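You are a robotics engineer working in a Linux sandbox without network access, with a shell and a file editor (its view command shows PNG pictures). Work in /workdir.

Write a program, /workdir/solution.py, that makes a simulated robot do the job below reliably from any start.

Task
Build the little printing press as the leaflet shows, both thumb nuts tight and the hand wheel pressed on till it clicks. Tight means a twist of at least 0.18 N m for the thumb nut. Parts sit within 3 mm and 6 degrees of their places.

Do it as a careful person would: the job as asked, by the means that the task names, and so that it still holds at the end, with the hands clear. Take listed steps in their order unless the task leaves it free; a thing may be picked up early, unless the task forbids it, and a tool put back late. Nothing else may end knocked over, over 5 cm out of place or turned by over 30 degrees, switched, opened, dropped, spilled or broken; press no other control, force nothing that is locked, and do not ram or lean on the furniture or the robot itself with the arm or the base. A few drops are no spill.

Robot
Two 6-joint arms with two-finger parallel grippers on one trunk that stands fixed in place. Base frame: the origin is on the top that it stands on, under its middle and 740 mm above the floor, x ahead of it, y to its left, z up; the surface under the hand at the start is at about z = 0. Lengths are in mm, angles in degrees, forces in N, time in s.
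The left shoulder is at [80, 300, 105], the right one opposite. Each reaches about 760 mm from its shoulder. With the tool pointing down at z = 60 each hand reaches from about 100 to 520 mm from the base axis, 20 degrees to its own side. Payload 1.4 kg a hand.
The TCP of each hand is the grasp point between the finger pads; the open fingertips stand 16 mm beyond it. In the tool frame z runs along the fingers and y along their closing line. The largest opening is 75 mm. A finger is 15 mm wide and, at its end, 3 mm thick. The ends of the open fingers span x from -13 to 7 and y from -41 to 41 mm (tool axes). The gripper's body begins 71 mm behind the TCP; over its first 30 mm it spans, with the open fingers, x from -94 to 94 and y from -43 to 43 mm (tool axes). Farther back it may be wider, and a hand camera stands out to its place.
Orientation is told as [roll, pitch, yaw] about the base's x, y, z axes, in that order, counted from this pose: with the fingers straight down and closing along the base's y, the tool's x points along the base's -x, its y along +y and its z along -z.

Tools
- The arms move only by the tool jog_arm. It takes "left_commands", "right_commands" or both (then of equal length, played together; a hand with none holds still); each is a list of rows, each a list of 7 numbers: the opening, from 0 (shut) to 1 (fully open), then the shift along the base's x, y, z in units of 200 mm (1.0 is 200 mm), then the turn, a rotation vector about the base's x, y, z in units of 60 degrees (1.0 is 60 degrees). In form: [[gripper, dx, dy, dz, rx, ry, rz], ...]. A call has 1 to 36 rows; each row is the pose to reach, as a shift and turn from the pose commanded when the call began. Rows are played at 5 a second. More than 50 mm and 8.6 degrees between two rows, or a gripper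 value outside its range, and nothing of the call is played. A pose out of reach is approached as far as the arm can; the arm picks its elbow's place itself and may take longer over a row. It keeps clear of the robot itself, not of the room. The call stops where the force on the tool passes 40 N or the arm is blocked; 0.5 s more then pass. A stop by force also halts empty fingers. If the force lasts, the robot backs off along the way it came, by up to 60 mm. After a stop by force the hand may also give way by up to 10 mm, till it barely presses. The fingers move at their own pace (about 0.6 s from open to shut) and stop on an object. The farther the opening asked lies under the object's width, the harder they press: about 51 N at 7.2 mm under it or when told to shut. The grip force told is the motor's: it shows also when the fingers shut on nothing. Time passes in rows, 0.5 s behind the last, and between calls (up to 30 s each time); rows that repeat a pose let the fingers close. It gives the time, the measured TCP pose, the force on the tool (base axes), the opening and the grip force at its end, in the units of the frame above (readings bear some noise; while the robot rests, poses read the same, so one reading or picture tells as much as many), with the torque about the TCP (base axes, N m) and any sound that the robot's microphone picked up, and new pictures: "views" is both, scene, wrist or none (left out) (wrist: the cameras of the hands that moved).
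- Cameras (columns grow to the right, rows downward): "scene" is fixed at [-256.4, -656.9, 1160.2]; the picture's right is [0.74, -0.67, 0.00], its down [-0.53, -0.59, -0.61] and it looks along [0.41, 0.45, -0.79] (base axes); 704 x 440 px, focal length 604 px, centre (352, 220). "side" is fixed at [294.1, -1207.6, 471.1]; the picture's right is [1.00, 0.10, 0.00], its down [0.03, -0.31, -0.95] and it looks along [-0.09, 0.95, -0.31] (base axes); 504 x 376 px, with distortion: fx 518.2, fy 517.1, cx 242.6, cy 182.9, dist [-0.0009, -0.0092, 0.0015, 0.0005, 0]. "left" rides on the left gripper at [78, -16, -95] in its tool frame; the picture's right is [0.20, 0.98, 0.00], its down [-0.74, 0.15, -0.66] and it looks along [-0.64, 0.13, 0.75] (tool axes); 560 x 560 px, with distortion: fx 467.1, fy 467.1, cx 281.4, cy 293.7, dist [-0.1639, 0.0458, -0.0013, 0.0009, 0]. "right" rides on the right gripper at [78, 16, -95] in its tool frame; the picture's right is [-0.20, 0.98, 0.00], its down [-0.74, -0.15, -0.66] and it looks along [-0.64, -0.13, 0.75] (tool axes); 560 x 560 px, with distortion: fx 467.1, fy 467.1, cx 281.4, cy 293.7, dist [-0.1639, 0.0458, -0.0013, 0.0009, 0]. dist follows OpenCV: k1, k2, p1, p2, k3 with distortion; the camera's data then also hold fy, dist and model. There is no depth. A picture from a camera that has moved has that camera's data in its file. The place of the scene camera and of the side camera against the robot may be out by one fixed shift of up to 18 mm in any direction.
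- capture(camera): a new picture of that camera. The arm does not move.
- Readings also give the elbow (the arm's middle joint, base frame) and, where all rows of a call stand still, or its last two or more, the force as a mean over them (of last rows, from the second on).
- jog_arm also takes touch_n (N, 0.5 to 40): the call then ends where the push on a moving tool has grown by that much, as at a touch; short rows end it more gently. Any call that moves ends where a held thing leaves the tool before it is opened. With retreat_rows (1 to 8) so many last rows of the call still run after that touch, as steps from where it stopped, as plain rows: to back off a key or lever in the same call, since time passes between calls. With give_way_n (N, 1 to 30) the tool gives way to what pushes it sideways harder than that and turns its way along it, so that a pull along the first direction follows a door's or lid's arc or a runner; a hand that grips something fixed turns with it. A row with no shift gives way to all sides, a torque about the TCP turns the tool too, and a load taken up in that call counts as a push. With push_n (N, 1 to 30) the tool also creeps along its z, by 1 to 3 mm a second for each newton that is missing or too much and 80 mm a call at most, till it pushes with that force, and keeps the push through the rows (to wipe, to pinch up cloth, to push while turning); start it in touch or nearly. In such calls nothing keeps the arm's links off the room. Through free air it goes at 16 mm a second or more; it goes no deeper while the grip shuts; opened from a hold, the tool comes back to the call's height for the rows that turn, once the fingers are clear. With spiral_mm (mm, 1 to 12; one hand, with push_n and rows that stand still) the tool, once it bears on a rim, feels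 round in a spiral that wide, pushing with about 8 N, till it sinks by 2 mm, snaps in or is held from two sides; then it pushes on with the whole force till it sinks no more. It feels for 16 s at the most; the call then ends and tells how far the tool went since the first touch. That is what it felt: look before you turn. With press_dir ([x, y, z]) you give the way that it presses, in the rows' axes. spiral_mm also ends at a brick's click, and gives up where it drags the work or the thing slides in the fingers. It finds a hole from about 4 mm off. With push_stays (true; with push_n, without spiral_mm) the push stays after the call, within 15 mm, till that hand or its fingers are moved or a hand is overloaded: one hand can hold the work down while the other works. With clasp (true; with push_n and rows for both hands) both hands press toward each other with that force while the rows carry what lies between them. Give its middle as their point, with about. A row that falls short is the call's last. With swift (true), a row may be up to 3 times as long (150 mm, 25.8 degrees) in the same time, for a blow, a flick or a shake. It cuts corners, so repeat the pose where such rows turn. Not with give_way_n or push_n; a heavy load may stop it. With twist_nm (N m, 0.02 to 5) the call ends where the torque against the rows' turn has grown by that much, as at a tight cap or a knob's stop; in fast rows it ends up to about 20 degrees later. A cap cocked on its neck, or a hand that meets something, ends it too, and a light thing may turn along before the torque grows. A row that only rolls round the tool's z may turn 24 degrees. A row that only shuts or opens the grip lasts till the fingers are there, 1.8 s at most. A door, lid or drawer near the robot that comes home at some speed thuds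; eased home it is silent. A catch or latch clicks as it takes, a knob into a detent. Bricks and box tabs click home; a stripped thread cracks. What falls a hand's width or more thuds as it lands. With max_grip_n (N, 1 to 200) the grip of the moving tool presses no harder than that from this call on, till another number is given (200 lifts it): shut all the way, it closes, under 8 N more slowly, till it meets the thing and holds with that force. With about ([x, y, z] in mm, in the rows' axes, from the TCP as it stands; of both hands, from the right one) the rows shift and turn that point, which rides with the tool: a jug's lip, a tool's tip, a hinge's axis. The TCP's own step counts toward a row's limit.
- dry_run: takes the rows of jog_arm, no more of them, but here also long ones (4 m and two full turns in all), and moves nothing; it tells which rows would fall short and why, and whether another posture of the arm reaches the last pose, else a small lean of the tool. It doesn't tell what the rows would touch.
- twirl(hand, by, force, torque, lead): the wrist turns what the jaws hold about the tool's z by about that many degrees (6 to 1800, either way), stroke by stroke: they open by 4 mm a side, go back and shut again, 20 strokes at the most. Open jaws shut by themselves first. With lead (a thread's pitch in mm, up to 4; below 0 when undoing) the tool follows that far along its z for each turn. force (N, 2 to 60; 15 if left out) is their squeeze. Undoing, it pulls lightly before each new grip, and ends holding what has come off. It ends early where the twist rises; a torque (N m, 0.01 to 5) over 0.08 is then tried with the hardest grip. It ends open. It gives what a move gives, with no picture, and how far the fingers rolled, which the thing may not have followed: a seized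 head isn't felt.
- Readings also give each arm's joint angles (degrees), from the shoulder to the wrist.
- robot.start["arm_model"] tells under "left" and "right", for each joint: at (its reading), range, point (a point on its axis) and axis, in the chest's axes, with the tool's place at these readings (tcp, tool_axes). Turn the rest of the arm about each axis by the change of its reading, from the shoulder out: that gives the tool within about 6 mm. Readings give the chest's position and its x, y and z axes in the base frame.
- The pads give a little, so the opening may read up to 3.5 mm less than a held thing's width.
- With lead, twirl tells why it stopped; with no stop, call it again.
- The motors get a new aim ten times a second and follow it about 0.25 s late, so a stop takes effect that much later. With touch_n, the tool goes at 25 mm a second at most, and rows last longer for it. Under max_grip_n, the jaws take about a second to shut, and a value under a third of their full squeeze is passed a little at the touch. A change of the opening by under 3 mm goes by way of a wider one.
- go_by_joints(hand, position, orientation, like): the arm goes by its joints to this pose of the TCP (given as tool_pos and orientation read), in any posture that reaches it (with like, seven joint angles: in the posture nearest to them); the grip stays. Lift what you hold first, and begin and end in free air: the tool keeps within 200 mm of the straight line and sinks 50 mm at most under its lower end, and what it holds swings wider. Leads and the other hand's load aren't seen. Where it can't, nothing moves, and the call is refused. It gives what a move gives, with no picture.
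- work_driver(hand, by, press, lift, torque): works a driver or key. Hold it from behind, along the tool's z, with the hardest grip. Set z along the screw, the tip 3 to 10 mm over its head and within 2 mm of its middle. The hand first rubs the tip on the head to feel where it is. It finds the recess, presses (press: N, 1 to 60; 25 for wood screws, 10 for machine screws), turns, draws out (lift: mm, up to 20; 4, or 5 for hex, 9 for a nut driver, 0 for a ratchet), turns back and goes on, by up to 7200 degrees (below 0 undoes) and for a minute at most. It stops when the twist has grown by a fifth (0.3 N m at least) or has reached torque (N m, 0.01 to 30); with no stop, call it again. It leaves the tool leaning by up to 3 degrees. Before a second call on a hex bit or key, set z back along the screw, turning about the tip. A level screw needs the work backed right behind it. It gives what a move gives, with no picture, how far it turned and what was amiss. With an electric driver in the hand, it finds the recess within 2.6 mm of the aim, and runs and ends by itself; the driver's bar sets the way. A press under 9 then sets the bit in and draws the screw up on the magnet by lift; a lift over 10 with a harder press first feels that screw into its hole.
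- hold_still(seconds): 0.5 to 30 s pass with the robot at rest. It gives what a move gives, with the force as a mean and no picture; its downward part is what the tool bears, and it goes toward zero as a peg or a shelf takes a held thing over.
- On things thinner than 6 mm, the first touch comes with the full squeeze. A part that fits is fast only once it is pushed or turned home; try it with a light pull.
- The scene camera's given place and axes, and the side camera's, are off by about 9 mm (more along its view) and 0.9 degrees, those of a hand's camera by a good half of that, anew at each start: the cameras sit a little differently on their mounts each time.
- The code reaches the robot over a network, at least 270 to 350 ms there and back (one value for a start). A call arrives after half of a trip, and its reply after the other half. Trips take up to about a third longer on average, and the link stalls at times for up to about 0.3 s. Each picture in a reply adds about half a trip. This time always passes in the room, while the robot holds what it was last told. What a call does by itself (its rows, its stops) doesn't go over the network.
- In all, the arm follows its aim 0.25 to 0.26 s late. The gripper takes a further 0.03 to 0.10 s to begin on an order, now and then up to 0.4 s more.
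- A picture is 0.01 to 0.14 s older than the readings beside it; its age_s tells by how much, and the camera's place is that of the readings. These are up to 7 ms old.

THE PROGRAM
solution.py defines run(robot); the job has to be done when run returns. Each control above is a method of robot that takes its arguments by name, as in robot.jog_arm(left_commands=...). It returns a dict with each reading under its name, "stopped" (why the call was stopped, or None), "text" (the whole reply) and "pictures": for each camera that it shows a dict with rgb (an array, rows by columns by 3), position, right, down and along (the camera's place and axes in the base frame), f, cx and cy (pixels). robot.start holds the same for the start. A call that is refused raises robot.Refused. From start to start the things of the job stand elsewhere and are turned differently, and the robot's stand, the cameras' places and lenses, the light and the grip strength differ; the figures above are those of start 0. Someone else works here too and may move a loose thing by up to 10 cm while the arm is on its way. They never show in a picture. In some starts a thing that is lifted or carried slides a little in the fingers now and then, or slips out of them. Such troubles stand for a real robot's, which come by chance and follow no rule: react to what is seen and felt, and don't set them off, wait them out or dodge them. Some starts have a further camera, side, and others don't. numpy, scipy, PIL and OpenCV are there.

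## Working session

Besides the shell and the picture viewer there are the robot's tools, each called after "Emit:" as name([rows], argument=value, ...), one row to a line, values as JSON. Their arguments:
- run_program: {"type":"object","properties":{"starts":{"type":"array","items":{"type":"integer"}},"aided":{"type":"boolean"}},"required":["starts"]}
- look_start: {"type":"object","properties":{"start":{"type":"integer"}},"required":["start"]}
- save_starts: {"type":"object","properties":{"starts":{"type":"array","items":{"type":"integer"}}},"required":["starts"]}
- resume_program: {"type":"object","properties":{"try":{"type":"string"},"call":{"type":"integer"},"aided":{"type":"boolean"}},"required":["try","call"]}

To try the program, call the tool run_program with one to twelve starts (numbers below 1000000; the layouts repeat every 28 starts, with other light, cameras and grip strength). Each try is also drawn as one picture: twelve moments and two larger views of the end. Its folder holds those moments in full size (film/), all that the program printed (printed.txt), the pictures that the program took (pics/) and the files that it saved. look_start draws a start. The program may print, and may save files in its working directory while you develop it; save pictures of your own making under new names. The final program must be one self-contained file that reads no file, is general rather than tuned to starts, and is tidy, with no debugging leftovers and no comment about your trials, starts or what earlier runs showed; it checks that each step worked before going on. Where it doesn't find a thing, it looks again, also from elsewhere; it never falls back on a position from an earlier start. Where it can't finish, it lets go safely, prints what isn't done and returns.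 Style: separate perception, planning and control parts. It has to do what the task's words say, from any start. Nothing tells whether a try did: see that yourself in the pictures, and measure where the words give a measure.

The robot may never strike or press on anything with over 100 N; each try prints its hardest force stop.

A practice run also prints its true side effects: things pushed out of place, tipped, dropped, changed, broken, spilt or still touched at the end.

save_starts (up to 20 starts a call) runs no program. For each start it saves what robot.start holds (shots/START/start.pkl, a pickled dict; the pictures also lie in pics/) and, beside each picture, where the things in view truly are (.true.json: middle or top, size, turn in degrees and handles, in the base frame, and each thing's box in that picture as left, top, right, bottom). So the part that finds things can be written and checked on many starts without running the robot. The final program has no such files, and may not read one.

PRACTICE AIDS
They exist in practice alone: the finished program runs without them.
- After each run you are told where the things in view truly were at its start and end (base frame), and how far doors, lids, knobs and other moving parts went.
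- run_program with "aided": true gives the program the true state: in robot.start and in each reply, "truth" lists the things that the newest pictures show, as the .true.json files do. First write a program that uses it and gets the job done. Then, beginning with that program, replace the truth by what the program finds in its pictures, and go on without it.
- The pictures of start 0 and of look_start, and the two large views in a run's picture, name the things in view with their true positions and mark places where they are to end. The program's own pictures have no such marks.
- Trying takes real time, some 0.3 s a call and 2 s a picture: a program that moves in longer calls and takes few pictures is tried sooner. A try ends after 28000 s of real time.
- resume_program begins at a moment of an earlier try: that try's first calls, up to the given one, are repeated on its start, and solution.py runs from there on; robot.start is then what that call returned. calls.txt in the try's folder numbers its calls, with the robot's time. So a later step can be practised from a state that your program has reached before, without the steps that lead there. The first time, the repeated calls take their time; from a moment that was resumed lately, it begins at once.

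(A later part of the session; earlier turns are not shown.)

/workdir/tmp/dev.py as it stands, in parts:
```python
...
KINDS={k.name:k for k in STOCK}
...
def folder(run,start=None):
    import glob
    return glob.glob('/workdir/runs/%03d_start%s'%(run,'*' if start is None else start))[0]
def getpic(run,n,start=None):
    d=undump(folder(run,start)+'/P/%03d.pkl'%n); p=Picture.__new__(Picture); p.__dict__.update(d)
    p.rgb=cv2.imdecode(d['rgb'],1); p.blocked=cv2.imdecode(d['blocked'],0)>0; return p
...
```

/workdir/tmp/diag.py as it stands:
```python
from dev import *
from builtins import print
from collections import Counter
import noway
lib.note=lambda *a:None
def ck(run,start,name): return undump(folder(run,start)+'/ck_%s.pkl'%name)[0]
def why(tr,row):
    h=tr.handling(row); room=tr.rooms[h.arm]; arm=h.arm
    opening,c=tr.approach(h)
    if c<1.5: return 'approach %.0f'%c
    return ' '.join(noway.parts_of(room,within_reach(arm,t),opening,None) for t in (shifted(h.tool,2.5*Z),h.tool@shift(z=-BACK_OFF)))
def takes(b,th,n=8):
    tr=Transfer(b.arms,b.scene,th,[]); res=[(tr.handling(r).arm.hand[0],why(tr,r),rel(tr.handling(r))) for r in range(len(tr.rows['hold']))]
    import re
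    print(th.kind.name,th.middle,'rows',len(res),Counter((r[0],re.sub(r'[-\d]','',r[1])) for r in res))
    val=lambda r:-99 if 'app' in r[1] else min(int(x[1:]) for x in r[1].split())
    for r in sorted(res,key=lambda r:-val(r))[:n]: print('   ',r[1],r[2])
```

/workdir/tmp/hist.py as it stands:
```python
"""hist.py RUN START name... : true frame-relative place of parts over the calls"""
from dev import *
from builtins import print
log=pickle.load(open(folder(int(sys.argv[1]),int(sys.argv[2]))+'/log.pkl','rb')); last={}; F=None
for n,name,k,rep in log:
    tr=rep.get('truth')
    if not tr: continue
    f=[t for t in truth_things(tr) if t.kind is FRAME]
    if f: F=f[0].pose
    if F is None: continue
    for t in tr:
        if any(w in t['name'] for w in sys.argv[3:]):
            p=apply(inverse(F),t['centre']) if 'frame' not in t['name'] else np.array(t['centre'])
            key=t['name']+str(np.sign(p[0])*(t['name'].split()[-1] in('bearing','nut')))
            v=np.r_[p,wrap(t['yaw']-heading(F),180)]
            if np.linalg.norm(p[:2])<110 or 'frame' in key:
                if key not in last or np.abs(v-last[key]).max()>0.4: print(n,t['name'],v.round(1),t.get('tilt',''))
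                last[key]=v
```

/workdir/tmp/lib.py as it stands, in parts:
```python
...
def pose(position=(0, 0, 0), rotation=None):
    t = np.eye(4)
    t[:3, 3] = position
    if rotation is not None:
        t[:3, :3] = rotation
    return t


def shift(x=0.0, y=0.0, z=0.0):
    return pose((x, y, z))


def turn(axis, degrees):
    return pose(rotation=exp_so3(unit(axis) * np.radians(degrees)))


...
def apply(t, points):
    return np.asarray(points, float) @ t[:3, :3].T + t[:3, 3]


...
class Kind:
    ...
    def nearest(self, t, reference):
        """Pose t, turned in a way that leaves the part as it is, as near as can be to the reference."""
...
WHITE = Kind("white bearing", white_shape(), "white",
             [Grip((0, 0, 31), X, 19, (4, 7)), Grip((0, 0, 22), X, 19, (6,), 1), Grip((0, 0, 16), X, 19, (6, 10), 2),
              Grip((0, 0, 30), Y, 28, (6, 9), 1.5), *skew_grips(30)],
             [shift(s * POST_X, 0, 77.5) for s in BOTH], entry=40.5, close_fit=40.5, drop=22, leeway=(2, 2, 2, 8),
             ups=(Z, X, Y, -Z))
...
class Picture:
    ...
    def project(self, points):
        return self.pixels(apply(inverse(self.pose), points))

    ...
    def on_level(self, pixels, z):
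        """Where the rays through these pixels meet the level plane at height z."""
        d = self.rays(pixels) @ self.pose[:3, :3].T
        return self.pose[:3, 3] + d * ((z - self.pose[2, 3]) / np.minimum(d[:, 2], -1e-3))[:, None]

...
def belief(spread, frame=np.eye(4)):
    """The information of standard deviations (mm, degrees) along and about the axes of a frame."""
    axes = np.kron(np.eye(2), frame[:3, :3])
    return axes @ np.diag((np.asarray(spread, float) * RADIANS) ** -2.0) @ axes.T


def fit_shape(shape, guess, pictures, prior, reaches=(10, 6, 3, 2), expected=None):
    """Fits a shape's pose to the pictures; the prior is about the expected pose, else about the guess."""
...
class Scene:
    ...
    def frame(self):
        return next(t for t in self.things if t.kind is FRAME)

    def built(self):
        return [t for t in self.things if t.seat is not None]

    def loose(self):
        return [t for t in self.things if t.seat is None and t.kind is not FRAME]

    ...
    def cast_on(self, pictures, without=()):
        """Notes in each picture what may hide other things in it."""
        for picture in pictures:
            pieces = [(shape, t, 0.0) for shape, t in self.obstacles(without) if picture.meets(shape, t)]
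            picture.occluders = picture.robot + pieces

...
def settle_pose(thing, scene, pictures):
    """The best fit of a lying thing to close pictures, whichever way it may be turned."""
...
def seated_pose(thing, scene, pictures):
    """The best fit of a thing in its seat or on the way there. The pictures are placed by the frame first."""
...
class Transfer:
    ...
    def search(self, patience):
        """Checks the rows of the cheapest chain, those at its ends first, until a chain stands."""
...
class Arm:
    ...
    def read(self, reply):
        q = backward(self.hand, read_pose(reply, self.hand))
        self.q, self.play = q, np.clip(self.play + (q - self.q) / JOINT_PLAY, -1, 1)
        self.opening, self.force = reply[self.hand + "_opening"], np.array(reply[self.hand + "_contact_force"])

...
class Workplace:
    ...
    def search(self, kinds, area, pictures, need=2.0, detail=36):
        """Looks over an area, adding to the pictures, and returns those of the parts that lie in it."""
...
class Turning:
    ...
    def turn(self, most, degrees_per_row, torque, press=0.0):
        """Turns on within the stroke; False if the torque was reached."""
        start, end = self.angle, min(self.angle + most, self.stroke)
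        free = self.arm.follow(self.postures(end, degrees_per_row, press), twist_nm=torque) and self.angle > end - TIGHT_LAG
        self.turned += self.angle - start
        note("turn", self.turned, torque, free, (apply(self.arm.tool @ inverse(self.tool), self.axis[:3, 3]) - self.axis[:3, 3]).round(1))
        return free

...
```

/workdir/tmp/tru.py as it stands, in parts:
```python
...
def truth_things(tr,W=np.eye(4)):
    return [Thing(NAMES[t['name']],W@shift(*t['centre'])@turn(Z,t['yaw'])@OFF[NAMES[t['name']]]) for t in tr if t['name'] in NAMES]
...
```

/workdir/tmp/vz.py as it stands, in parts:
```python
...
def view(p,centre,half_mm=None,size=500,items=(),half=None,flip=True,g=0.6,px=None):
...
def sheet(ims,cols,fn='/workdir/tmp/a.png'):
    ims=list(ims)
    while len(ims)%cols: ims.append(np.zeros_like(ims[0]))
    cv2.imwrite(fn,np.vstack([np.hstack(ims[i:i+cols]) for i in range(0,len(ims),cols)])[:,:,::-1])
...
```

```bash
cd /workdir; grep -n "BEGIN white0" -A200 runs/030_start117/dev.txt | cut -c1-200 | grep -v "examine\| frame \|in hand\|pregrasp" | head -70; tail -1 runs/030_start117/dev.txt
```

```text
185:[440 218/2017s] BEGIN white0
187-[444 223/2039s]  p104 plan ['l tcp[196. 159.  48.] lean15 w19 q[-48. -16. 135.  50.  11.  36.] g[-0.  4. 42.]', 'l tcp[399. 256. 125.] lean15 w19 q[ -9.  12.  91.  64.  -2. -14.] g[-0.  4. 42.]']
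189-[451 224/2062s]  p105 closed 18.1 19 [-0.3  0.5 -0.6 -0.1  0.2  0. ]
191-[453 225/2070s]  p106 plan ['l tcp[399. 256. 124.] lean15 w19 q[ -9.  12.  91.  64.  -2. -14.] g[ 0.  5. 41.]']
196-[464 227/2113s]  p108 tap [-0. -0.  0.] 2.3 -6.6 [0.1 0.8 0. ]
197-[465 227/2120s]  p108 release 0.79 [0.2 0.5 0. ]
199-[473 229/2149s]  p110 sits [ 0.5  0.5 -0.2] 0.09
200-[473 229/2149s] DONE white0 [ 0.4  0.3 -0.5] rss 423
201-[473 229/2149s] CK white0 call 473
202-[473 229/2149s] BEGIN white1
204-[477 235/2172s]  p112 plan ['l tcp[147.  10.  24.] lean38 w19 q[-51.  34. 100.  68.  35. -54.] g[-0. 10. 37.]', 'l tcp[403. 164. 120.] lean53 w19 q[-33.  -6. 123.  19. -29. -26.] g[-0. 10. 37.]']
206-[489 235/2204s]  p113 closed 18.0 19 [ 0.9 -4.1  1.3 -1.  -0.6 -0.4]
208-[492 236/2214s]  p114 plan ['l tcp[403. 164. 123.] lean52 w19 q[-33.  -6. 122.  21. -28. -25.] g[ 0. 10. 40.]']
213-[502 237/2258s]  p116 tap [-0. -0.  0.] 5.7 -7.8 [-0.1  1.5  0. ]
214-[503 237/2264s]  p116 release 10.03 [ 0.5 -0.   0. ]
216-[511 239/2294s]  p118 sits [-0.1 -0.2 10.5] 0.17
217-[511 239/2294s]  p118 nudge l tcp[408. 164. 135.] lean23 w19 q[-24.  14.  87.  61.  -9. -28.] g[-0.  6. 42.]
219-[519 240/2310s]  p119 closed 18.3 19 [-0.5  0.7 -1.   0.3  0.1 -0.1]
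221-[528 243/2354s]  p121 sits [ 0.2 -0.3 10.6] 0.59
222-[528 243/2354s]   !! the white bearing is not in its place
223-[528 243/2354s] PRINT Setback with the white bearing: the white bearing is not in its place.
226-[536 247/2382s]  p125 sits [ 0.2 -0.4 10.5] 1.14
227-[536 247/2382s]  p125 plan ['l tcp[408. 164. 135.] lean23 w19 q[-24.  14.  87.  60. -10. -27.] g[-0.  6. 42.]', 'l tcp[408. 164. 124.] lean22 w19 q[-24.  14.  89.  59.  -9. -28.] g[-0.  6. 42.]']
229-[544 247/2399s]  p126 closed 18.2 19 [ 0.4 -0.3 -0.5  0.1 -0.2  0. ]
230-[545 247/2405s]  p126 pull 3.34
232-[547 247/2413s]  p127 plan ['l tcp[408. 165. 124.] lean23 w19 q[-24.  13.  91.  57.  -9. -28.] g[ 0.  6. 41.]']
237-[557 249/2447s]  p129 tap [-0. -0.  0.] 3.1 -7.1 [0.3 1.3 0. ]
238-[558 249/2454s]  p129 release 10.44 [-0.2  0.3  0. ]
240-[566 251/2483s]  p131 sits [-0.  -0.2 10.6] 0.34
241-[566 251/2483s]  p131 nudge l tcp[408. 164. 135.] lean23 w19 q[-24.  14.  87.  61.  -9. -28.] g[-0.  6. 42.]
243-[577 251/2505s]  p132 closed 18.5 19 [ 0.4 -0.6  0.3  0.   0.1 -0.2]
245-[586 254/2547s]  p134 sits [ 0.5 -0.2 10.7] 0.22
246-[586 254/2547s]   !! the white bearing is not in its place
247-[586 254/2547s] PRINT Setback with the white bearing: the white bearing is not in its place.
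250-[594 257/2574s]  p138 sits [ 0.4 -0.4 10.7] 0.51
251-[594 257/2575s]  p138 plan ['l tcp[405. 164. 133.] lean38 w19 q[-28.   2. 105.  42. -19. -28.] g[-0.  8. 40.]', 'l tcp[405. 164. 122.] lean37 w19 q[-28.   3. 107.  40. -19. -28.] g[-0.  8. 40.]']
253-[605 258/2599s]  p139 closed 18.1 19 [-0.6 -0.5 -1.2 -0.1  0.2 -0.1]
254-[606 258/2604s]  p139 pull 2.79
256-[608 258/2611s]  p140 plan ['l tcp[404. 164. 121.] lean38 w19 q[-28.   1. 109.  38. -18. -28.] g[ 0.  9. 38.]']
261-[619 259/2650s]  p142 tap [-0. -0.  0.] 4.5 -6.2 [0.4 0.9 0. ]
262-[620 259/2658s]  p142 release 10.17 [0.4 0.  0. ]
264-[628 260/2686s]  p144 sits [-0.1 -0.  10.6] 1.58
265-[628 260/2687s]  p144 nudge l tcp[408. 164. 135.] lean23 w19 q[-24.  13.  87.  60.  -9. -26.] g[-0.  6. 42.]
267-[640 261/2713s]  p145 closed 18.1 19 [-0.3 -0.2 -0.7  0.   0.1 -0.3]
269-[649 263/2753s]  p147 sits [ 0.4 -0.1 10.7] 0.21
270-[649 263/2753s]   !! the white bearing is not in its place
271-[649 263/2753s] PRINT Setback with the white bearing: the white bearing is not in its place.
274-[657 266/2779s]  p151 sits [ 0.4 -0.2 10.6] 0.35
275-[657 267/2780s]  p151 plan ['l tcp[407. 165. 135.] lean23 w19 q[-24.  14.  87.  61. -10. -28.] g[-0.  6. 42.]', 'l tcp[407. 164. 124.] lean22 w19 q[-24.  14.  89.  59.  -9. -28.] g[-0.  6. 42.]']
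277-[667 267/2799s]  p152 closed 18.2 19 [ 0.6  0.1 -0.4  0.1  0.1  0.1]
278-[668 267/2804s]  p152 pull 2.7
280-[670 268/2810s]  p153 plan ['l tcp[408. 165. 124.] lean23 w19 q[-24.  13.  90.  58. -10. -28.] g[ 0.  6. 41.]']
285-[680 269/2837s]  p155 tap [-0. -0.  0.] 3.1 -5.0 [0.7 1.  0. ]
286-[681 269/2843s]  p155 release 9.89 [ 0.4 -0.   0. ]
288-[689 273/2872s]  p157 sits [ 0.3 -0.2 10.7] 0.26
289-[689 273/2872s]  p157 nudge l tcp[408. 164. 135.] lean23 w19 q[-24.  14.  87.  61.  -9. -28.] g[-0.  6. 42.]
291-[700 274/2892s]  p158 closed 18.2 19 [ 0.4  0.1  0.4 -0.  -0.1  0. ]
293-[709 277/2930s]  p160 sits [ 0.5 -0.1 10.6] 0.38
294-[709 277/2930s]   !! the white bearing is not in its place
295-[709 277/2930s] PRINT Setback with the white bearing: the white bearing is not in its place.
296-[709 277/2930s]   !! the white bearing could not be built in
297-[709 277/2930s] PRINT Stopped, as the white bearing could not be built in. Not done: white bearing, bridge, thumb nut, thumb nut, hand wheel.
298-[711 277/2937s] END brass[0.7,0.5,0.5]/-1/0 white[0.7,0.5,10.5]/0/180 brass[0.3,-0.6,0.5]/-1/0 white[0.4,0.3,-0.5]/0/0 steel[1.0,-0.1,-0.0]/0/90 black[1.2,0.6,-0.0]/0/90 bed[1.2,1.9,0.1]/0/0 felt 
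[711 277/2937s] END brass[0.7,0.5,0.5]/-1/0 white[0.7,0.5,10.5]/0/180 brass[0.3,-0.6,0.5]/-1/0 white[0.4,0.3,-0.5]/0/0 steel[1.0,-0.1,-0.0]/0/90 black[1.2,0.6,-0.0]/0/90 bed[1.2,1.9,0.1]/0/0 felt [1.9,-1.2,0.1]/0/0 bridg:loose thumb:loose thumb:loose hand :loose
```

```bash
cd /workdir; export OMP_NUM_THREADS=1; cd tmp; python3 hist.py 30 117 white black bed felt 2>&1 | tail -50
```

```text
616 white upper bearing [-46.4  -0.3 141.   -2. ] 180
617 white upper bearing [-46.4  -0.3 142.   -2. ] 180
618 white upper bearing [-45.3   0.5 141.   -2. ] 180
619 white upper bearing [-46.3   0.6 132.   -2. ] 180
620 white upper bearing [-46.3   0.6 108.   -2. ] 179
620 white upper bearing [45.4  0.5 97.   0. ] 0
620 black rubber roller [ 10.2   0.8  83.  -89. ] 90
621 white upper bearing [46.4  0.3 97.   0. ] 0
621 black rubber roller [ 10.2   0.8  83.  -90. ] 90
640 white upper bearing [-46.4  -0.3 108.   -1. ] 179
640 white upper bearing [45.4  0.5 97.   0. ] 0
641 white upper bearing [-46.3   0.6 107.   -1. ] 180
641 white upper bearing [ 45.4   0.5 102.    0. ] 0
641 black rubber roller [ 10.2   0.8  85.  -83. ] 86
641 red felt pad [ 1.9 -1.2 65.   0. ] 0
642 white upper bearing [46.4  0.3 97.   0. ] 0
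642 black rubber roller [ 11.2   0.6  83.  -89. ] 90
643 white upper bearing [-45.3   0.5 108.    0. ] 180
643 black rubber roller [ 11.2   0.6  83.  -90. ] 90
667 white upper bearing [-46.4  -0.3 108.    0. ] 180
667 black rubber roller [ 11.2   0.6  83.  -89. ] 90
668 white upper bearing [-46.3   0.6 131.    0. ] 179
668 black rubber roller [ 11.2   0.6  83.  -90. ] 90
669 white upper bearing [-46.3   0.6 169.    0. ] 179
671 white upper bearing [-45.3   0.5 158.    0. ] 179
673 white upper bearing [-46.4  -0.3 140.    0. ] 179
674 white upper bearing [-45.4  -0.5 142.    0. ] 180
675 white upper bearing [-46.3   0.6 143.    0. ] 180
679 white upper bearing [-45.3   0.5 140.    0. ] 180
680 white upper bearing [-45.3   0.5 133.    0. ] 180
681 white upper bearing [-46.3   0.6 107.    0. ] 179
681 white upper bearing [45.4  0.5 97.   0. ] 1
681 black rubber roller [ 11.2   0.6  83.  -88. ] 89
682 white upper bearing [-45.3   0.5 108.    0. ] 179
682 black rubber roller [ 11.2   0.6  83.  -89. ] 90
683 white upper bearing [-46.4  -0.3 108.    0. ] 180
683 white upper bearing [46.4  0.3 97.   0. ] 0
690 white upper bearing [-45.4  -0.5 108.    0. ] 180
690 black rubber roller [ 11.2   0.6  83.  -90. ] 90
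691 white upper bearing [-46.3   0.6 108.   -1. ] 180
691 black rubber roller [ 11.2   0.6  83.  -89. ] 90
700 white upper bearing [-46.4  -0.3 108.    0. ] 180
701 white upper bearing [-46.3   0.6 107.   -1. ] 179
701 white upper bearing [ 45.4   0.5 102.    0. ] 1
701 black rubber roller [ 10.   -0.2  85.  -82. ] 86
702 white upper bearing [-45.3   0.5 108.   -1. ] 179
702 white upper bearing [46.4  0.3 97.   0. ] 0
702 black rubber roller [ 11.2   0.6  83.  -89. ] 90
703 white upper bearing [-45.3   0.5 108.    0. ] 180
703 black rubber roller [ 11.2   0.6  83.  -90. ] 90
```

```bash
cd /workdir; cat src/p55_finding.py | sed -n 95,281p; sed -n 202,212p runs/030_start117/dev.txt | cut -c1-200; grep STOCK runs/030_start117/dev.txt
```

```text
    v, u = np.mgrid[2:picture.height:5, 2:picture.width:5]
    known = picture.hides(picture.on_level(np.c_[u.ravel(), v.ravel()], BOARD_TOP), 3.0).reshape(u.shape)
    free = cv2.resize(np.float32(~known), uu.shape[::-1]) * ~picture.blocked
    limit = free * ramp(np.sqrt(uu + vv), 0.016, 0.045) / (uu + vv + 1e-9)
    uu, uv, vv = (cv2.GaussianBlur(g * limit, (0, 0), 10) for g in (uu, uv, vv))
    return ramp((uu + vv) / 2 - np.hypot((uu - vv) / 2, uv), 0, 0.12)


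@lru_cache(maxsize=16)
def oriented_edges(picture, reach):
    """For each pixel and direction: how clear an edge of that direction lies within so many pixels."""
    uu, uv, vv = gradients(picture)
    strength = np.maximum(np.sqrt(uu + vv) - 0.008, 0)
    worth = strength / (strength + 0.015) / (np.hypot(uu - vv, 2 * uv) + 1e-9)
    disc = cv2.getStructuringElement(cv2.MORPH_ELLIPSE, (2 * reach - 1,) * 2)
    layers = []
    for twice in np.arange(ORIENTATIONS) * 2 * np.pi / ORIENTATIONS:
        agreeing = np.maximum((uu - vv) * float(np.cos(twice)) + 2 * uv * float(np.sin(twice)), 0) * worth
        layers.append(cv2.GaussianBlur(cv2.dilate(agreeing, disc), (0, 0), 0.6 * reach))
    layers = np.dstack(layers)
    return (120 * (layers - 0.6 * layers.mean(2, keepdims=True))).astype(np.int8)


def best_views(pictures, points, count):
    """The pictures that show some points best, from different sides."""
    worth = np.array([shown(p, points).mean() for p in pictures])
    sides, chosen = unit([p.pose[:3, 3] - points.mean(0) for p in pictures]), []
    while len(chosen) < count and worth.max() > 0.03:
        k = int(np.argmax(worth))
        chosen.append(pictures[k])
        worth *= 1 - 0.6 * np.exp((sides @ sides[k] - 1) / 0.06)
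        worth[k] = 0
    return chosen


def resting_poses(kind, scene, centre, effort):
    """The poses at a point in which a part can lie: with effort 0 the usual way up, with 2 leaning on anything."""
    tilts = [np.eye(4)]
    if effort == 2:
        tilts = [turn(apply(turn(Z, a), X), 22 if kind.small else 7) for a in range(0, 360, 72)]
    elif kind.small and abs(scene.inside_board(centre)) < kind.radius:
        inward = [scene.inside_board(centre + axis) - scene.inside_board(centre - axis) for axis in (X, Y, Z)]
        tilts += [turn(np.cross(inward, Z) + 1e-6, a) for a in (20, 40)]
    poses, seen = [], np.zeros((1, 4, 4))
    for up, yaw in itertools.product(kind.ups if effort else kind.ups[:1], range(0, 360, 15 if kind.small else 6)):
        level = turn(Z, yaw) @ kind.standing(up)
        if np.abs(seen - level).max((1, 2)).min() > 0.05:
            seen = np.vstack([seen, level @ kind.symmetries])
            poses += [tilt @ level for tilt in tilts]
    return [pose(centre - [*apply(t, kind.middle)[:2], apply(t, kind.shape.corners)[:, 2].min()]) @ t for t in poses]


def outline_scores(shape, t, shifts, picture, tolerance):
    """How well a picture bears out a shape's contour after each of some shifts, and the weight of that."""
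    line = outline(shape, t, picture, creases=False)
    if len(line.points) < 8:
        return 0.0, 0.0
    picks = slice(0, None, len(line.points) // 60 + 1)
    reach = max(1, round(tolerance * picture.focal[0] / np.linalg.norm(picture.pose[:3, 3] - line.points.mean(0))))
    directions = np.round(np.arctan2(*line.normal[picks].T[::-1]) / np.pi * ORIENTATIONS).astype(int) % ORIENTATIONS
    pixels = picture.project(line.points[picks] + shifts[:, None])
    u, v = np.moveaxis(np.clip(pixels.round().astype(int), 0, [picture.width - 1, picture.height - 1]), -1, 0)
    return oriented_edges(picture, reach)[v, u, directions].mean(1) / 120, np.sqrt(len(line.points))


def spot(kind, scene, centre, pictures, effort, without=()):
    """The pose of a part near a point that the pictures bear out best."""
    step, radius = (2.0, 12) if kind.small else (4.0, 28)
    centre = np.r_[centre[:2], scene.ground(centre)]
    views = best_views(pictures, centre + np.c_[circle(0.6 * kind.radius, sides=6), np.full(6, 12)], 5)
    across = np.arange(-radius, radius + 0.1, step)
    shifts, guesses = np.array(list(itertools.product(across, across, [0] if kind.small else [0, 8]))), []
    for t in resting_poses(kind, scene, centre, effort):
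        scores = [outline_scores(kind.shape, t, shifts, p, 0.7 * step) for p in views[:3]]
        total = sum(score * weight for score, weight in scores) / (sum(weight for _, weight in scores) + 2)
        if np.ndim(total):
            guesses.append((total.max(), pose(shifts[np.argmax(total)]) @ t))
    others, best = Obstacles(scene.obstacles(without) + scene.feet, scene), Fit(pose(centre))
    prior, reaches = belief((7, 7, 5, 8, 8, 10)), (6, 4, 3, 2) if kind.small else (16, 10, 6, 3, 2)
    for _, t in sorted(guesses, key=lambda guess: -guess[0])[:3 + 3 * effort]:
        fit = fit_shape(kind.shape, t, views, prior, reaches)
        if fit.score > best.score and others.from_points(apply(fit.pose, kind.shape.skin), 1) > -4:
            best = fit
    if best.score > FOUND:
        rivals = [fit_shape(kind.shape, best.pose @ t, views, prior, reaches) for t in kind.lookalikes]
        best = max([best] + rivals, key=lambda fit: fit.score)
    best.score *= ramp(paint_match(kind, best.pose, views), 0.2, 0.5)
    return best


def settle_pose(thing, scene, pictures):
    """The best fit of a lying thing to close pictures, whichever way it may be turned."""
    kind = thing.kind
    fit = fit_around(kind.shape, thing.pose, pictures, belief((6, 6, 2.5, 5, 5, 10)))
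    if kind is not FRAME:
        fit.score *= ramp(paint_match(kind, fit.pose, pictures), 0.2, 0.5)
    for effort, enough in ((1, 1.0 if kind.small or kind.lookalikes else SURELY_FOUND), (2, SURELY_FOUND)):
        if fit.score < enough:
            rival = spot(kind, scene, thing.middle, pictures, effort, [thing])
            fit = rival if rival.score > fit.score + 0.01 else fit
    return fit


def frame_fit(scene, pictures):
    still, pushed = belief((1, 1, 0.5, 0.15, 0.15, 0.5)), belief((5, 5, 0.5, 0.15, 0.15, 3))
    return fit_unless_moved(FRAME.shape, scene.frame.pose, pictures, still, pushed, 0.5)


def seated_pose(thing, scene, pictures):
    """The best fit of a thing in its seat or on the way there. The pictures are placed by the frame first."""
    fit = frame_fit(scene, pictures)
    if fit.score > FOUND:
        scene.place(scene.frame, fit.pose)
    kind, frame = thing.kind, scene.frame.pose
    for picture in pictures:
        picture.pose = frame @ inverse(frame_fit(scene, [picture]).pose) @ picture.pose

    def fit_at(height, spread):
        expected = frame @ pose(height * kind.way_out) @ thing.seat
        fit = fit_around(kind.shape, expected, pictures, belief(spread), 0.6 * (height == 0))
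        return replace(fit, score=fit.score * ramp(paint_match(kind, fit.pose, pictures), 0.1, 0.3))

    resting, loose = fit_at(0, (3, 3, 0.2, 0.3, 0.3, 3)), []
    for height in np.arange(0, kind.entry + 3, 5):
        if height < kind.leeway[2] or max(fit.score for fit in loose + [resting]) < SURELY_FOUND:
            loose.append(fit_at(height, [3] * 6))
    best = max(loose, key=lambda fit: fit.score)
    return best if best.score > resting.score + 0.04 else resting


def name_plate_evidence(frame, pictures):
    """Above 0 if the pictures show the name plate where this pose of the frame has it, below 0 if not."""
    evidence = 0.0
    for picture, (sign, t) in itertools.product(pictures, ((1, frame), (-1, frame @ turn(Z, 180)))):
        points, toward_eye = apply(t, NAME_PLATE), picture.pose[:3, 3] - apply(t, NAME_PLATE[0])
        pixels = picture.project(points)
        free = picture.sees(pixels) & ~picture.hides(points, 2.0, (FRAME.shape, frame))
        if free.sum() > 8 and -toward_eye @ t[:3, 1] / (toward_eye @ toward_eye) * picture.focal[0] > 0.45:
            yellow, teal = (sample(paint_shares(picture, paint), pixels[free]).mean() for paint in ("yellow", "teal"))
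            evidence += sign * (yellow - teal)
    return evidence


def likely_places(kind, pictures, area, count):
    """The places in an area where the pictures show most of a part's paint, or of edges if it is pale."""
    step, pale = 4.0, kind.colour in ("steel", "white")
    points = ground_points(area[0] - kind.marks, area[1] + kind.marks, step, BOARD_TOP + 10)
    cue = agreed(pictures, lambda p: clutter(p) if pale else paint_shares(p, kind.colour), points, 0.35)
    cue = cv2.GaussianBlur(np.nan_to_num(cue), (0, 0), 0.45 * (kind.radius - kind.marks) / step)
    if kind.marks:
        ends = [ndimage.shift(cue, end, order=0) for end in circle(kind.marks / step, sides=72)]
        cue = np.minimum(ends[:36], ends[36:]).max(0)
    places = []
    while len(places) < count and cue.max() > 0.04:
        places.append(points[np.unravel_index(np.argmax(cue), cue.shape)])
        cue[np.linalg.norm(points - places[-1], axis=-1) < (22 if kind.small else 45)] = 0
    return places


def choose(candidates, wanted, least):
    """The best of some scored things that are wanted and lie apart."""
    chosen, wanted = [], list(wanted)
    for score, thing in sorted(candidates, key=lambda candidate: -candidate[0]):
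        apart = all(np.linalg.norm(thing.middle - other.middle) > 18 for other in chosen)
        if score > least and thing.kind in wanted and apart:
            wanted.remove(thing.kind)
            chosen.append(thing)
    return chosen


def find_parts(wanted, scene, pictures, area):
    """Adds to the scene those of the wanted parts that the pictures show in an area, and returns them."""
    found = []
    for kinds in SEARCH_ORDER:
        missing, candidates = [kind for kind in wanted if kind in kinds], []
        scene.cast_on(pictures)
        places = likely_places(kinds[0], pictures, area, 6 + 2 * len(missing)) if missing else []
        for effort, place in itertools.product(range(3), places):
            sure = choose(candidates, missing, SURELY_FOUND)
            if len(sure) < len(missing) and all(np.linalg.norm(t.middle - place) > t.kind.radius for t in sure):
                fits = [(kind, spot(kind, scene, place, pictures, effort)) for kind in kinds]
                candidates += [(fit.score, Thing(kind, fit.pose)) for kind, fit in fits]
                note("spot", place, effort, [(kind.name, round(fit.score, 2)) for kind, fit in fits])
        things = choose(candidates, missing, FOUND)
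        scene.things += things
        found += things
    return found
[473 229/2149s] BEGIN white1
[477 235/2172s]  p112 examine white bearing 2 0.7 556 [-40.6  -0.2  10.3  -9.7 119.9   5.8]
[477 235/2172s]  p112 plan ['l tcp[147.  10.  24.] lean38 w19 q[-51.  34. 100.  68.  35. -54.] g[-0. 10. 37.]', 'l tcp[403. 164. 120.] lean53 w19 q[-33.  -6. 123.  19. -29. -26.] g[-0. 10. 37.]']
[480 235/2182s]  p113 pregrasp 0.74 245 [-0.2  1.2 -0.1  1.   0.3 -0.4]
[489 235/2204s]  p113 closed 18.0 19 [ 0.9 -4.1  1.3 -1.  -0.6 -0.4]
[492 236/2214s]  p114 in hand 0.7 196 [ 1.8 -1.1  1.5 -0.  -0.6 -1.5] 18.0
[492 236/2214s]  p114 plan ['l tcp[403. 164. 123.] lean52 w19 q[-33.  -6. 122.  21. -28. -25.] g[ 0. 10. 40.]']
[494 236/2233s]  p115 in hand 0.8 195 [ 0.2  0.  -0.   0.3  0.8 -0. ] 18.0
[494 236/2233s]  p115 frame 0.73 181 [-0.6  0.5  0.  -0.  -0.   0.2]
[497 236/2241s]  p116 in hand 0.8 190 [-0.2  0.2  0.2 -0.3  0.   0.1] 18.0
[497 236/2241s]  p116 frame 0.71 172 [ 0.1  0.8  0.2 -0.  -0.1  0.4]
[67 132/779s] STOCK frame[ 0.1  1.1 -0.4  0.2] bridg[ 3.4 -0.  -0.   0.1] felt [-0.8  0.6  0.7  1.2] hand [ 2.6 -0.3  0.8  0.1] thumb[ 1.  -0.6 -0.1  2.1] thumb[0.9 0.3 0.1 4.3] brass[ 0.2 -1.6  0.3 13.4] brass[ 1.3 -0.5 -0.6  0.8] bed[-1.   2.3 -1.   3.1] black[ 1.9 -1.1 -0.4  0.4] steel[-0.3 -1.3 -0.3  0.3] white[ 1.1 -0.9  0.   0.5] white[12.5 -4.7  7.1 31.4]
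```

```bash
cd /workdir; cat src/p40_fitting.py; cat tmp/vz.py
```

```text
# =============================================================================
# PERCEPTION: fitting solid models to the edges in pictures
# =============================================================================

@dataclass
class Outline:
    """The points of a model's edges that a picture should show."""
    points: np.ndarray
    pixels: np.ndarray
    normal: np.ndarray
    slopes: np.ndarray
    contour: np.ndarray


def outline(shape, t, picture, creases=True):
    """The visible edge points of a shape at pose t, and how its shift and turn move them across the edge."""
    eye = apply(inverse(t), picture.pose[:3, 3])
    view = unit(eye - shape.points)
    f1, f2, along = ((view * v).sum(1) for v in (shape.n1, shape.n2, shape.tangent))
    facing = (f1 * f2 < 0) | (shape.crease & creases & (np.minimum(f1, f2) > 0))
    chosen = np.flatnonzero(facing & (np.abs(along) < 0.97))
    points, tangent, n1, n2 = shape.points[chosen], shape.tangent[chosen], shape.n1[chosen], shape.n2[chosen]
    view, contour = view[chosen], (f1 * f2 < 0)[chosen]
    across = unit(np.cross(tangent, view))
    across *= np.where((across * (n1 + n2)).sum(1) < 0, -1.0, 1.0)[:, None]
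    rounded = np.where(contour[:, None], across, unit(n1 + n2)) - (n1 + n2) / (1 + (n1 * n2).sum(1))[:, None]
    world = apply(t, points + shape.bevel[chosen, None] * rounded)
    across, tangent = across @ t[:3, :3].T, tangent @ t[:3, :3].T
    pixels, ahead, aside = picture.project(np.stack([world, world + 0.1 * tangent, world + 0.1 * across]))
    normal = unit((ahead - pixels) @ [[0, 1], [-1, 0]])
    scale = ((aside - pixels) * normal).sum(1) * 10
    normal, scale = normal * np.sign(scale)[:, None], np.abs(scale)
    keep = np.flatnonzero(picture.frames(pixels, 4))
    keep = keep[~shape.hides(eye, points[keep], -0.15)]
    keep = keep[~picture.hides(world[keep], but=(shape, t))]
    slopes = np.c_[across, np.cross(world - t[:3, 3], across)] * scale[:, None]
    return Outline(world[keep], pixels[keep], normal[keep], slopes[keep], contour[keep])


def edge_peaks(picture, line, reach):
    """The three clearest edges across each outline point: their offsets (pixels) and strengths (0 to 1)."""
    step = 0.5 if reach < 5 else 1.0
    offsets = np.arange(-reach - 1.5 * step, reach + 2 * step, step)
    across = line.pixels[:, None] + offsets[:, None] * line.normal[:, None]
    along = (line.normal @ [[0, 1], [-1, 0]])[:, None]
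    profile = sum(sample(picture.smooth, across + d * along) for d in (-1.5, 0, 1.5)) / 3
    change = np.diff(profile, axis=1) / step
    grey = change.mean(2, keepdims=True)
    level = profile.mean((1, 2))[:, None] + 20
    strength = np.sqrt(grey[..., 0] ** 2 + 3 * ((change - grey) ** 2).sum(2)) / level
    before, here, after = strength[:, :-2], strength[:, 1:-1], strength[:, 2:]
    place = (offsets[1:-2] + step / 2) + step * (after - before) / np.maximum(2 * (2 * here - before - after), 1e-9)
    clear = np.where((here > before) & (here >= after), np.maximum(here - 0.008, 0), 0)
    best = np.argsort(-clear, axis=1)[:, :3]
    clear = np.take_along_axis(clear, best, 1)
    worth = clear / (clear + 0.015) * np.sqrt(clear / (clear[:, :1] + 1e-9))
    return np.where(clear > 0, np.take_along_axis(place, best, 1), 0.0), worth


@dataclass
class Fit:
    """A fitted pose, the share of its outline that the pictures bear out, and its information."""
    pose: np.ndarray
    score: float = 0.0
    support: int = 0
    information: np.ndarray = None

    def doubt(self):
        """Standard deviations of the shift (mm) and the turn (degrees)."""
        return np.sqrt(np.diag(np.linalg.inv(self.information))) / RADIANS


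def belief(spread, frame=np.eye(4)):
    """The information of standard deviations (mm, degrees) along and about the axes of a frame."""
    axes = np.kron(np.eye(2), frame[:3, :3])
    return axes @ np.diag((np.asarray(spread, float) * RADIANS) ** -2.0) @ axes.T


def fit_shape(shape, guess, pictures, prior, reaches=(10, 6, 3, 2), expected=None):
    """Fits a shape's pose to the pictures; the prior is about the expected pose, else about the guess."""
    expected = guess if expected is None else expected
    t, result = guess, Fit(guess, information=prior)
    for reach in reaches:
        lines = [(p, outline(shape, t, p)) for p in pictures]
        lines = [(p, line) for p, line in lines if len(line.points) > 3]
        if not lines:
            return Fit(t, information=prior)
        offsets, worth = (np.vstack(a) for a in zip(*[edge_peaks(p, line, reach) for p, line in lines]))
        slopes = np.vstack([line.slopes for _, line in lines])
        trust = np.concatenate([np.where(line.contour, 1.0, 0.4) for _, line in lines])
        density = min(1.0, 150 * len(lines) / len(slopes))
        step, pull = np.zeros(6), prior @ difference(t, expected)
        for width in reach * np.array([0.8, 0.6, 0.45, 0.35, 0.3]):
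            miss = offsets - (slopes @ step)[:, None]
            chance = worth * np.exp(-0.5 * (miss / width) ** 2)
            chance *= (trust / (chance.sum(1) + 0.25))[:, None] * density / (0.3 + width) ** 2
            information = (slopes.T * chance.sum(1)) @ slopes + prior
            step = np.linalg.solve(information, slopes.T @ (chance * offsets).sum(1) + pull)
        t = displaced(t, step)
        borne = (worth * np.exp(-0.5 * ((offsets - (slopes @ step)[:, None]) / 0.9) ** 2)).max(1)
        result = Fit(t, float(borne @ trust / trust.sum()), len(slopes), information)
    return result


def fit_around(shape, expected, pictures, prior, enough=0.62):
    """Fits from the expected pose and, unless that is borne out well, from starts spread around it."""
    best = fit_shape(shape, expected, pictures, prior)
    if best.score < enough:
        units = RADIANS * np.repeat([1, 2.5], 3)
        values, axes = np.linalg.eigh(np.linalg.inv(prior) / np.outer(units, units))
        for k, times in itertools.product((-1, -2, -3), (1.3, -1.3)):
            step = times * np.sqrt(values[k]) * axes[:, k] * units
            fit = fit_shape(shape, displaced(expected, step), pictures, prior, (14, 8, 4, 2), expected)
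            best = fit if fit.score > best.score + 0.02 else best
    return best


def fit_unless_moved(shape, expected, pictures, narrow, wide, enough=0.62):
    """Fits with a narrow prior, and with a wide one if that fails and the wide one does clearly better."""
    fit = fit_around(shape, expected, pictures, narrow, enough)
    moved = fit_around(shape, expected, pictures, wide) if fit.score < 0.5 else fit
    return moved if moved.score > fit.score + 0.08 else fit
import sys,pickle,time; sys.path.insert(0,'/workdir/tmp')
from lib import *
np.set_printoptions(precision=2,suppress=True,linewidth=200)
def load(run): return pickle.load(open(f'/workdir/tmp/P_{run}.pkl','rb'))
def bright(im,g=0.6): return (255*(im/255.)**g).astype(np.uint8)
def view(p,centre,half_mm=None,size=500,items=(),half=None,flip=True,g=0.6,px=None):
    u,v=p.project(np.array(centre,float)) if px is None else px
    if half is None: half=half_mm*467/np.linalg.norm(np.array(centre)-p.pose[:3,3])
    s=size/2/half*(-1 if flip else 1)
    M=np.array([[s,0,size/2-s*u],[0,s,size/2-s*v]])
    im=cv2.warpAffine(bright(p.rgb,g),M,(size,size),flags=cv2.INTER_CUBIC)
    for shape,t in items:
        o=outline(shape,t,p)
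        for (a,b),c in zip(o.pixels@M[:,:2].T+M[:,2],o.contour):
            cv2.circle(im,(int(a*16),int(b*16)),14,(255,0,255) if c else (0,255,0),-1,cv2.LINE_AA,4)
    return im
def sheet(ims,cols,fn='/workdir/tmp/a.png'):
    ims=list(ims)
    while len(ims)%cols: ims.append(np.zeros_like(ims[0]))
    cv2.imwrite(fn,np.vstack([np.hstack(ims[i:i+cols]) for i in range(0,len(ims),cols)])[:,:,::-1])
def label(im,t): cv2.putText(im,str(t),(4,16),cv2.FONT_HERSHEY_SIMPLEX,.5,(255,255,0),1,cv2.LINE_AA); return im
```

```bash
cd /workdir/tmp; export OMP_NUM_THREADS=1; cat > d5.py <<'E'
from diag import *
from vz import view,sheet,label
b=ck(30,117,'white0'); th=[t for t in b.scene.loose() if t.kind is WHITE][0]
P=[getpic(30,n,117) for n in (111,112,113)]
b.scene.cast_on(P,[th])
ts=[t for t in truth_things(P[0].truth,b.W) if t.kind is WHITE]
T=min(ts,key=lambda t:np.linalg.norm(t.middle-th.middle)).pose
print(th.pose.round(2),T.round(2))
fit=settle_pose(th,b.scene,P[:2]); print(fit.score,fit.pose.round(2))
flip=shift(z=39.9)@turn(X,180)
prior=belief((3,3,3,5,5,5))
f2=fit_shape(WHITE.shape,fit.pose@flip,P[:2],prior,(6,4,3,2)); print(f2.score, f2.pose.round(2))
for p in P: print([fit_shape(WHITE.shape,t,[p],prior,(6,4,3,2)).score for t in (fit.pose,f2.pose)])
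ims=[view(p,th.middle,38,380,it) for it in ([],[(WHITE.shape,fit.pose)],[(WHITE.shape,f2.pose)]) for p in P]
sheet(ims,3)
E
python3 d5.py
```

```text
[[  0.    -0.86  -0.5  150.83]
 [  1.    -0.     0.01   4.47]
 [ -0.01  -0.5    0.86   3.77]
 [  0.     0.     0.     1.  ]] [[ -0.16  -0.99   0.   128.33]
 [  0.99  -0.16   0.     9.32]
 [  0.     0.     1.    -6.  ]
 [  0.     0.     0.     1.  ]]
0.6979545270686747 [[ -0.17   0.     0.99 110.2 ]
 [  0.99  -0.01   0.17   4.31]
 [  0.01   1.    -0.    14.1 ]
 [  0.     0.     0.     1.  ]]
0.7608053243211712 [[ -0.17  -0.    -0.99 149.59]
 [  0.99   0.01  -0.17  10.99]
 [  0.01  -1.     0.    14.06]
 [  0.     0.     0.     1.  ]]
[0.7688105993235361, 0.7938053170151422]
[0.6082352679777044, 0.7387013197876215]
[0.7436042947970912, 0.7224515860175246]
```

View /workdir/tmp/a.png

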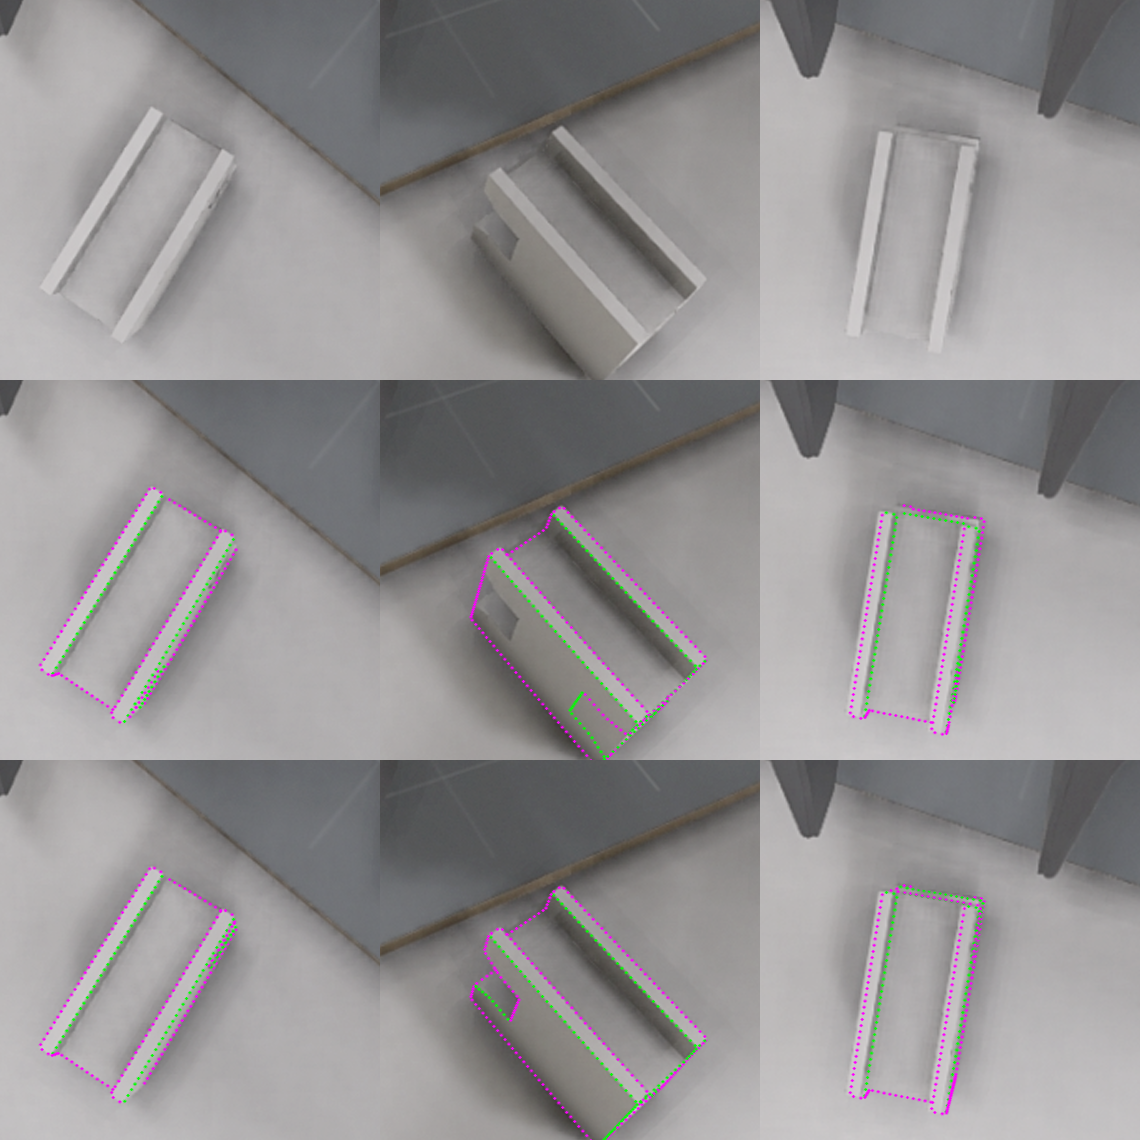

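```bash
cd /workdir/tmp; export OMP_NUM_THREADS=1; cat > d6.py <<'E'
from diag import *
import re
WHITE.lookalikes=(shift(z=39.9)@turn(X,180),); BRASS.lookalikes=(shift(z=22.9)@turn(X,180),)
res={}
for st in map(int,sys.argv[1:]):
    L=open(folder(30,st)+'/dev.txt').read().split('\n'); last='stock'; 
    for i,l in enumerate(L):
        m=re.search(r'CK (\w+)',l)
        if m: last=m[1]
        m=re.search(r'p(\d+) examine (.*?) (\d) (\S+)',l)
        if not m or 'examine' in L[i+1]: continue
        kind=KINDS[m[2]]
        if not kind.lookalikes: continue
        b=ck(30,st,last); P=[getpic(30,n,st) for n in range(int(m[1])-int(m[3])+1,int(m[1])+1)]
        seated='sits' in L[i+1]
        c=P[-1].on_level(np.array([[281,293.]]),30)[0]
        if seated:
            ts=[t for t in b.scene.loose() if t.kind is kind]; th=min(ts,key=lambda t:0)
            tt=[t for t in truth_things(P[-1].truth,b.W) if t.kind is kind]
            seats=[s for s in kind.seats if not any(t.kind is kind and np.array_equal(t.seat,s) for t in b.scene.built())]
            if not tt: continue
            th.seat=min(seats,key=lambda s:min(np.linalg.norm(apply(b.scene.frame.pose@s,kind.middle)-t.middle) for t in tt)); th.pose=b.scene.frame.pose@th.seat
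            b.scene.cast_on(P,[th]); fit=seated_pose(th,b.scene,P)
        else:
            tt=[t for t in truth_things(P[-1].truth,b.W) if t.kind is kind]
            if not tt: continue
            ts=[t for t in b.scene.loose() if t.kind is kind]
            if not ts: continue
            th=min(ts,key=lambda t:np.linalg.norm(P[-1].project(t.middle)-[281,293])); 
            t=min(tt,key=lambda t:np.linalg.norm(P[-1].project(t.middle)-[281,293]))
            if np.linalg.norm(t.middle-th.middle)>15: th.pose=t.pose
            b.scene.cast_on(P,[th]); fit=settle_pose(th,b.scene,P)
        r=[fit_shape(kind.shape,fit.pose@t,P,belief((7,7,5,8,8,10)),(6,4,3,2) if kind.small else (16,10,6,3,2)) for t in kind.lookalikes]
        r=[x for x in r if gap(kind.nearest(x.pose,fit.pose),fit.pose)[0]>5 or gap(kind.nearest(x.pose,fit.pose),fit.pose)[1]>20]
        res.setdefault((kind.name,seated),[]).append('%d:%.2f/%.2f'%(st,fit.score,fit.score-max([x.score for x in r]+[0])))
for k,v in res.items(): print(k,' '.join(v))
E
(timeout 560 python3 d6.py 112 113 114 115 116 117 > d6a.txt 2>&1 &) ; timeout 560 python3 d6.py 118 120 121 122 123 128 > d6b.txt 2>&1; sleep 5; cat d6a.txt d6b.txt
```

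```text
('brass bearing', False) 118:0.71/0.14 118:0.74/0.15 120:0.76/0.15 120:0.80/0.12 121:0.71/0.15 121:0.79/0.23 122:0.73/0.14 122:0.73/0.12 122:0.77/0.15 123:0.72/0.12 123:0.82/0.18 128:0.57/0.05 128:0.77/0.13 128:0.72/0.12
('brass bearing', True) 118:0.85/0.19 118:0.82/0.19 120:0.78/0.13 120:0.78/0.20 121:0.84/0.19 121:0.88/0.22 122:0.82/0.16 123:0.82/0.16 123:0.83/0.16 128:0.81/0.21 128:0.85/0.13
('black roller', False) 118:0.71/0.04 118:0.73/0.09 120:0.72/0.04 121:0.78/0.06 123:0.76/0.05 128:0.70/0.04
('black roller', True) 118:0.80/0.04 120:0.80/0.07 121:0.78/0.07 123:0.82/0.09 128:0.81/0.10
('white bearing', False) 118:0.74/0.18 118:0.82/0.19 120:0.79/0.15 120:0.80/0.20 121:0.88/0.17 121:0.68/0.19 121:0.82/0.19 123:0.84/0.15 123:0.76/0.18 123:0.82/0.20 128:0.78/0.22 128:0.69/0.18
('white bearing', True) 118:0.76/0.12 118:0.83/0.20 120:0.84/0.17 120:0.83/0.21 121:0.85/0.23 121:0.87/0.19 123:0.89/0.26 123:0.85/0.21 128:0.85/0.27 128:0.79/0.20 128:0.80/0.11
('hand wheel', False) 118:0.66/0.06 118:0.63/0.13 120:0.71/0.10 121:0.83/0.09 123:0.62/0.09 123:0.67/0.14
('hand wheel', True) 118:0.46/0.06 120:0.57/0.01 121:0.62/0.04 123:0.53/0.05
```

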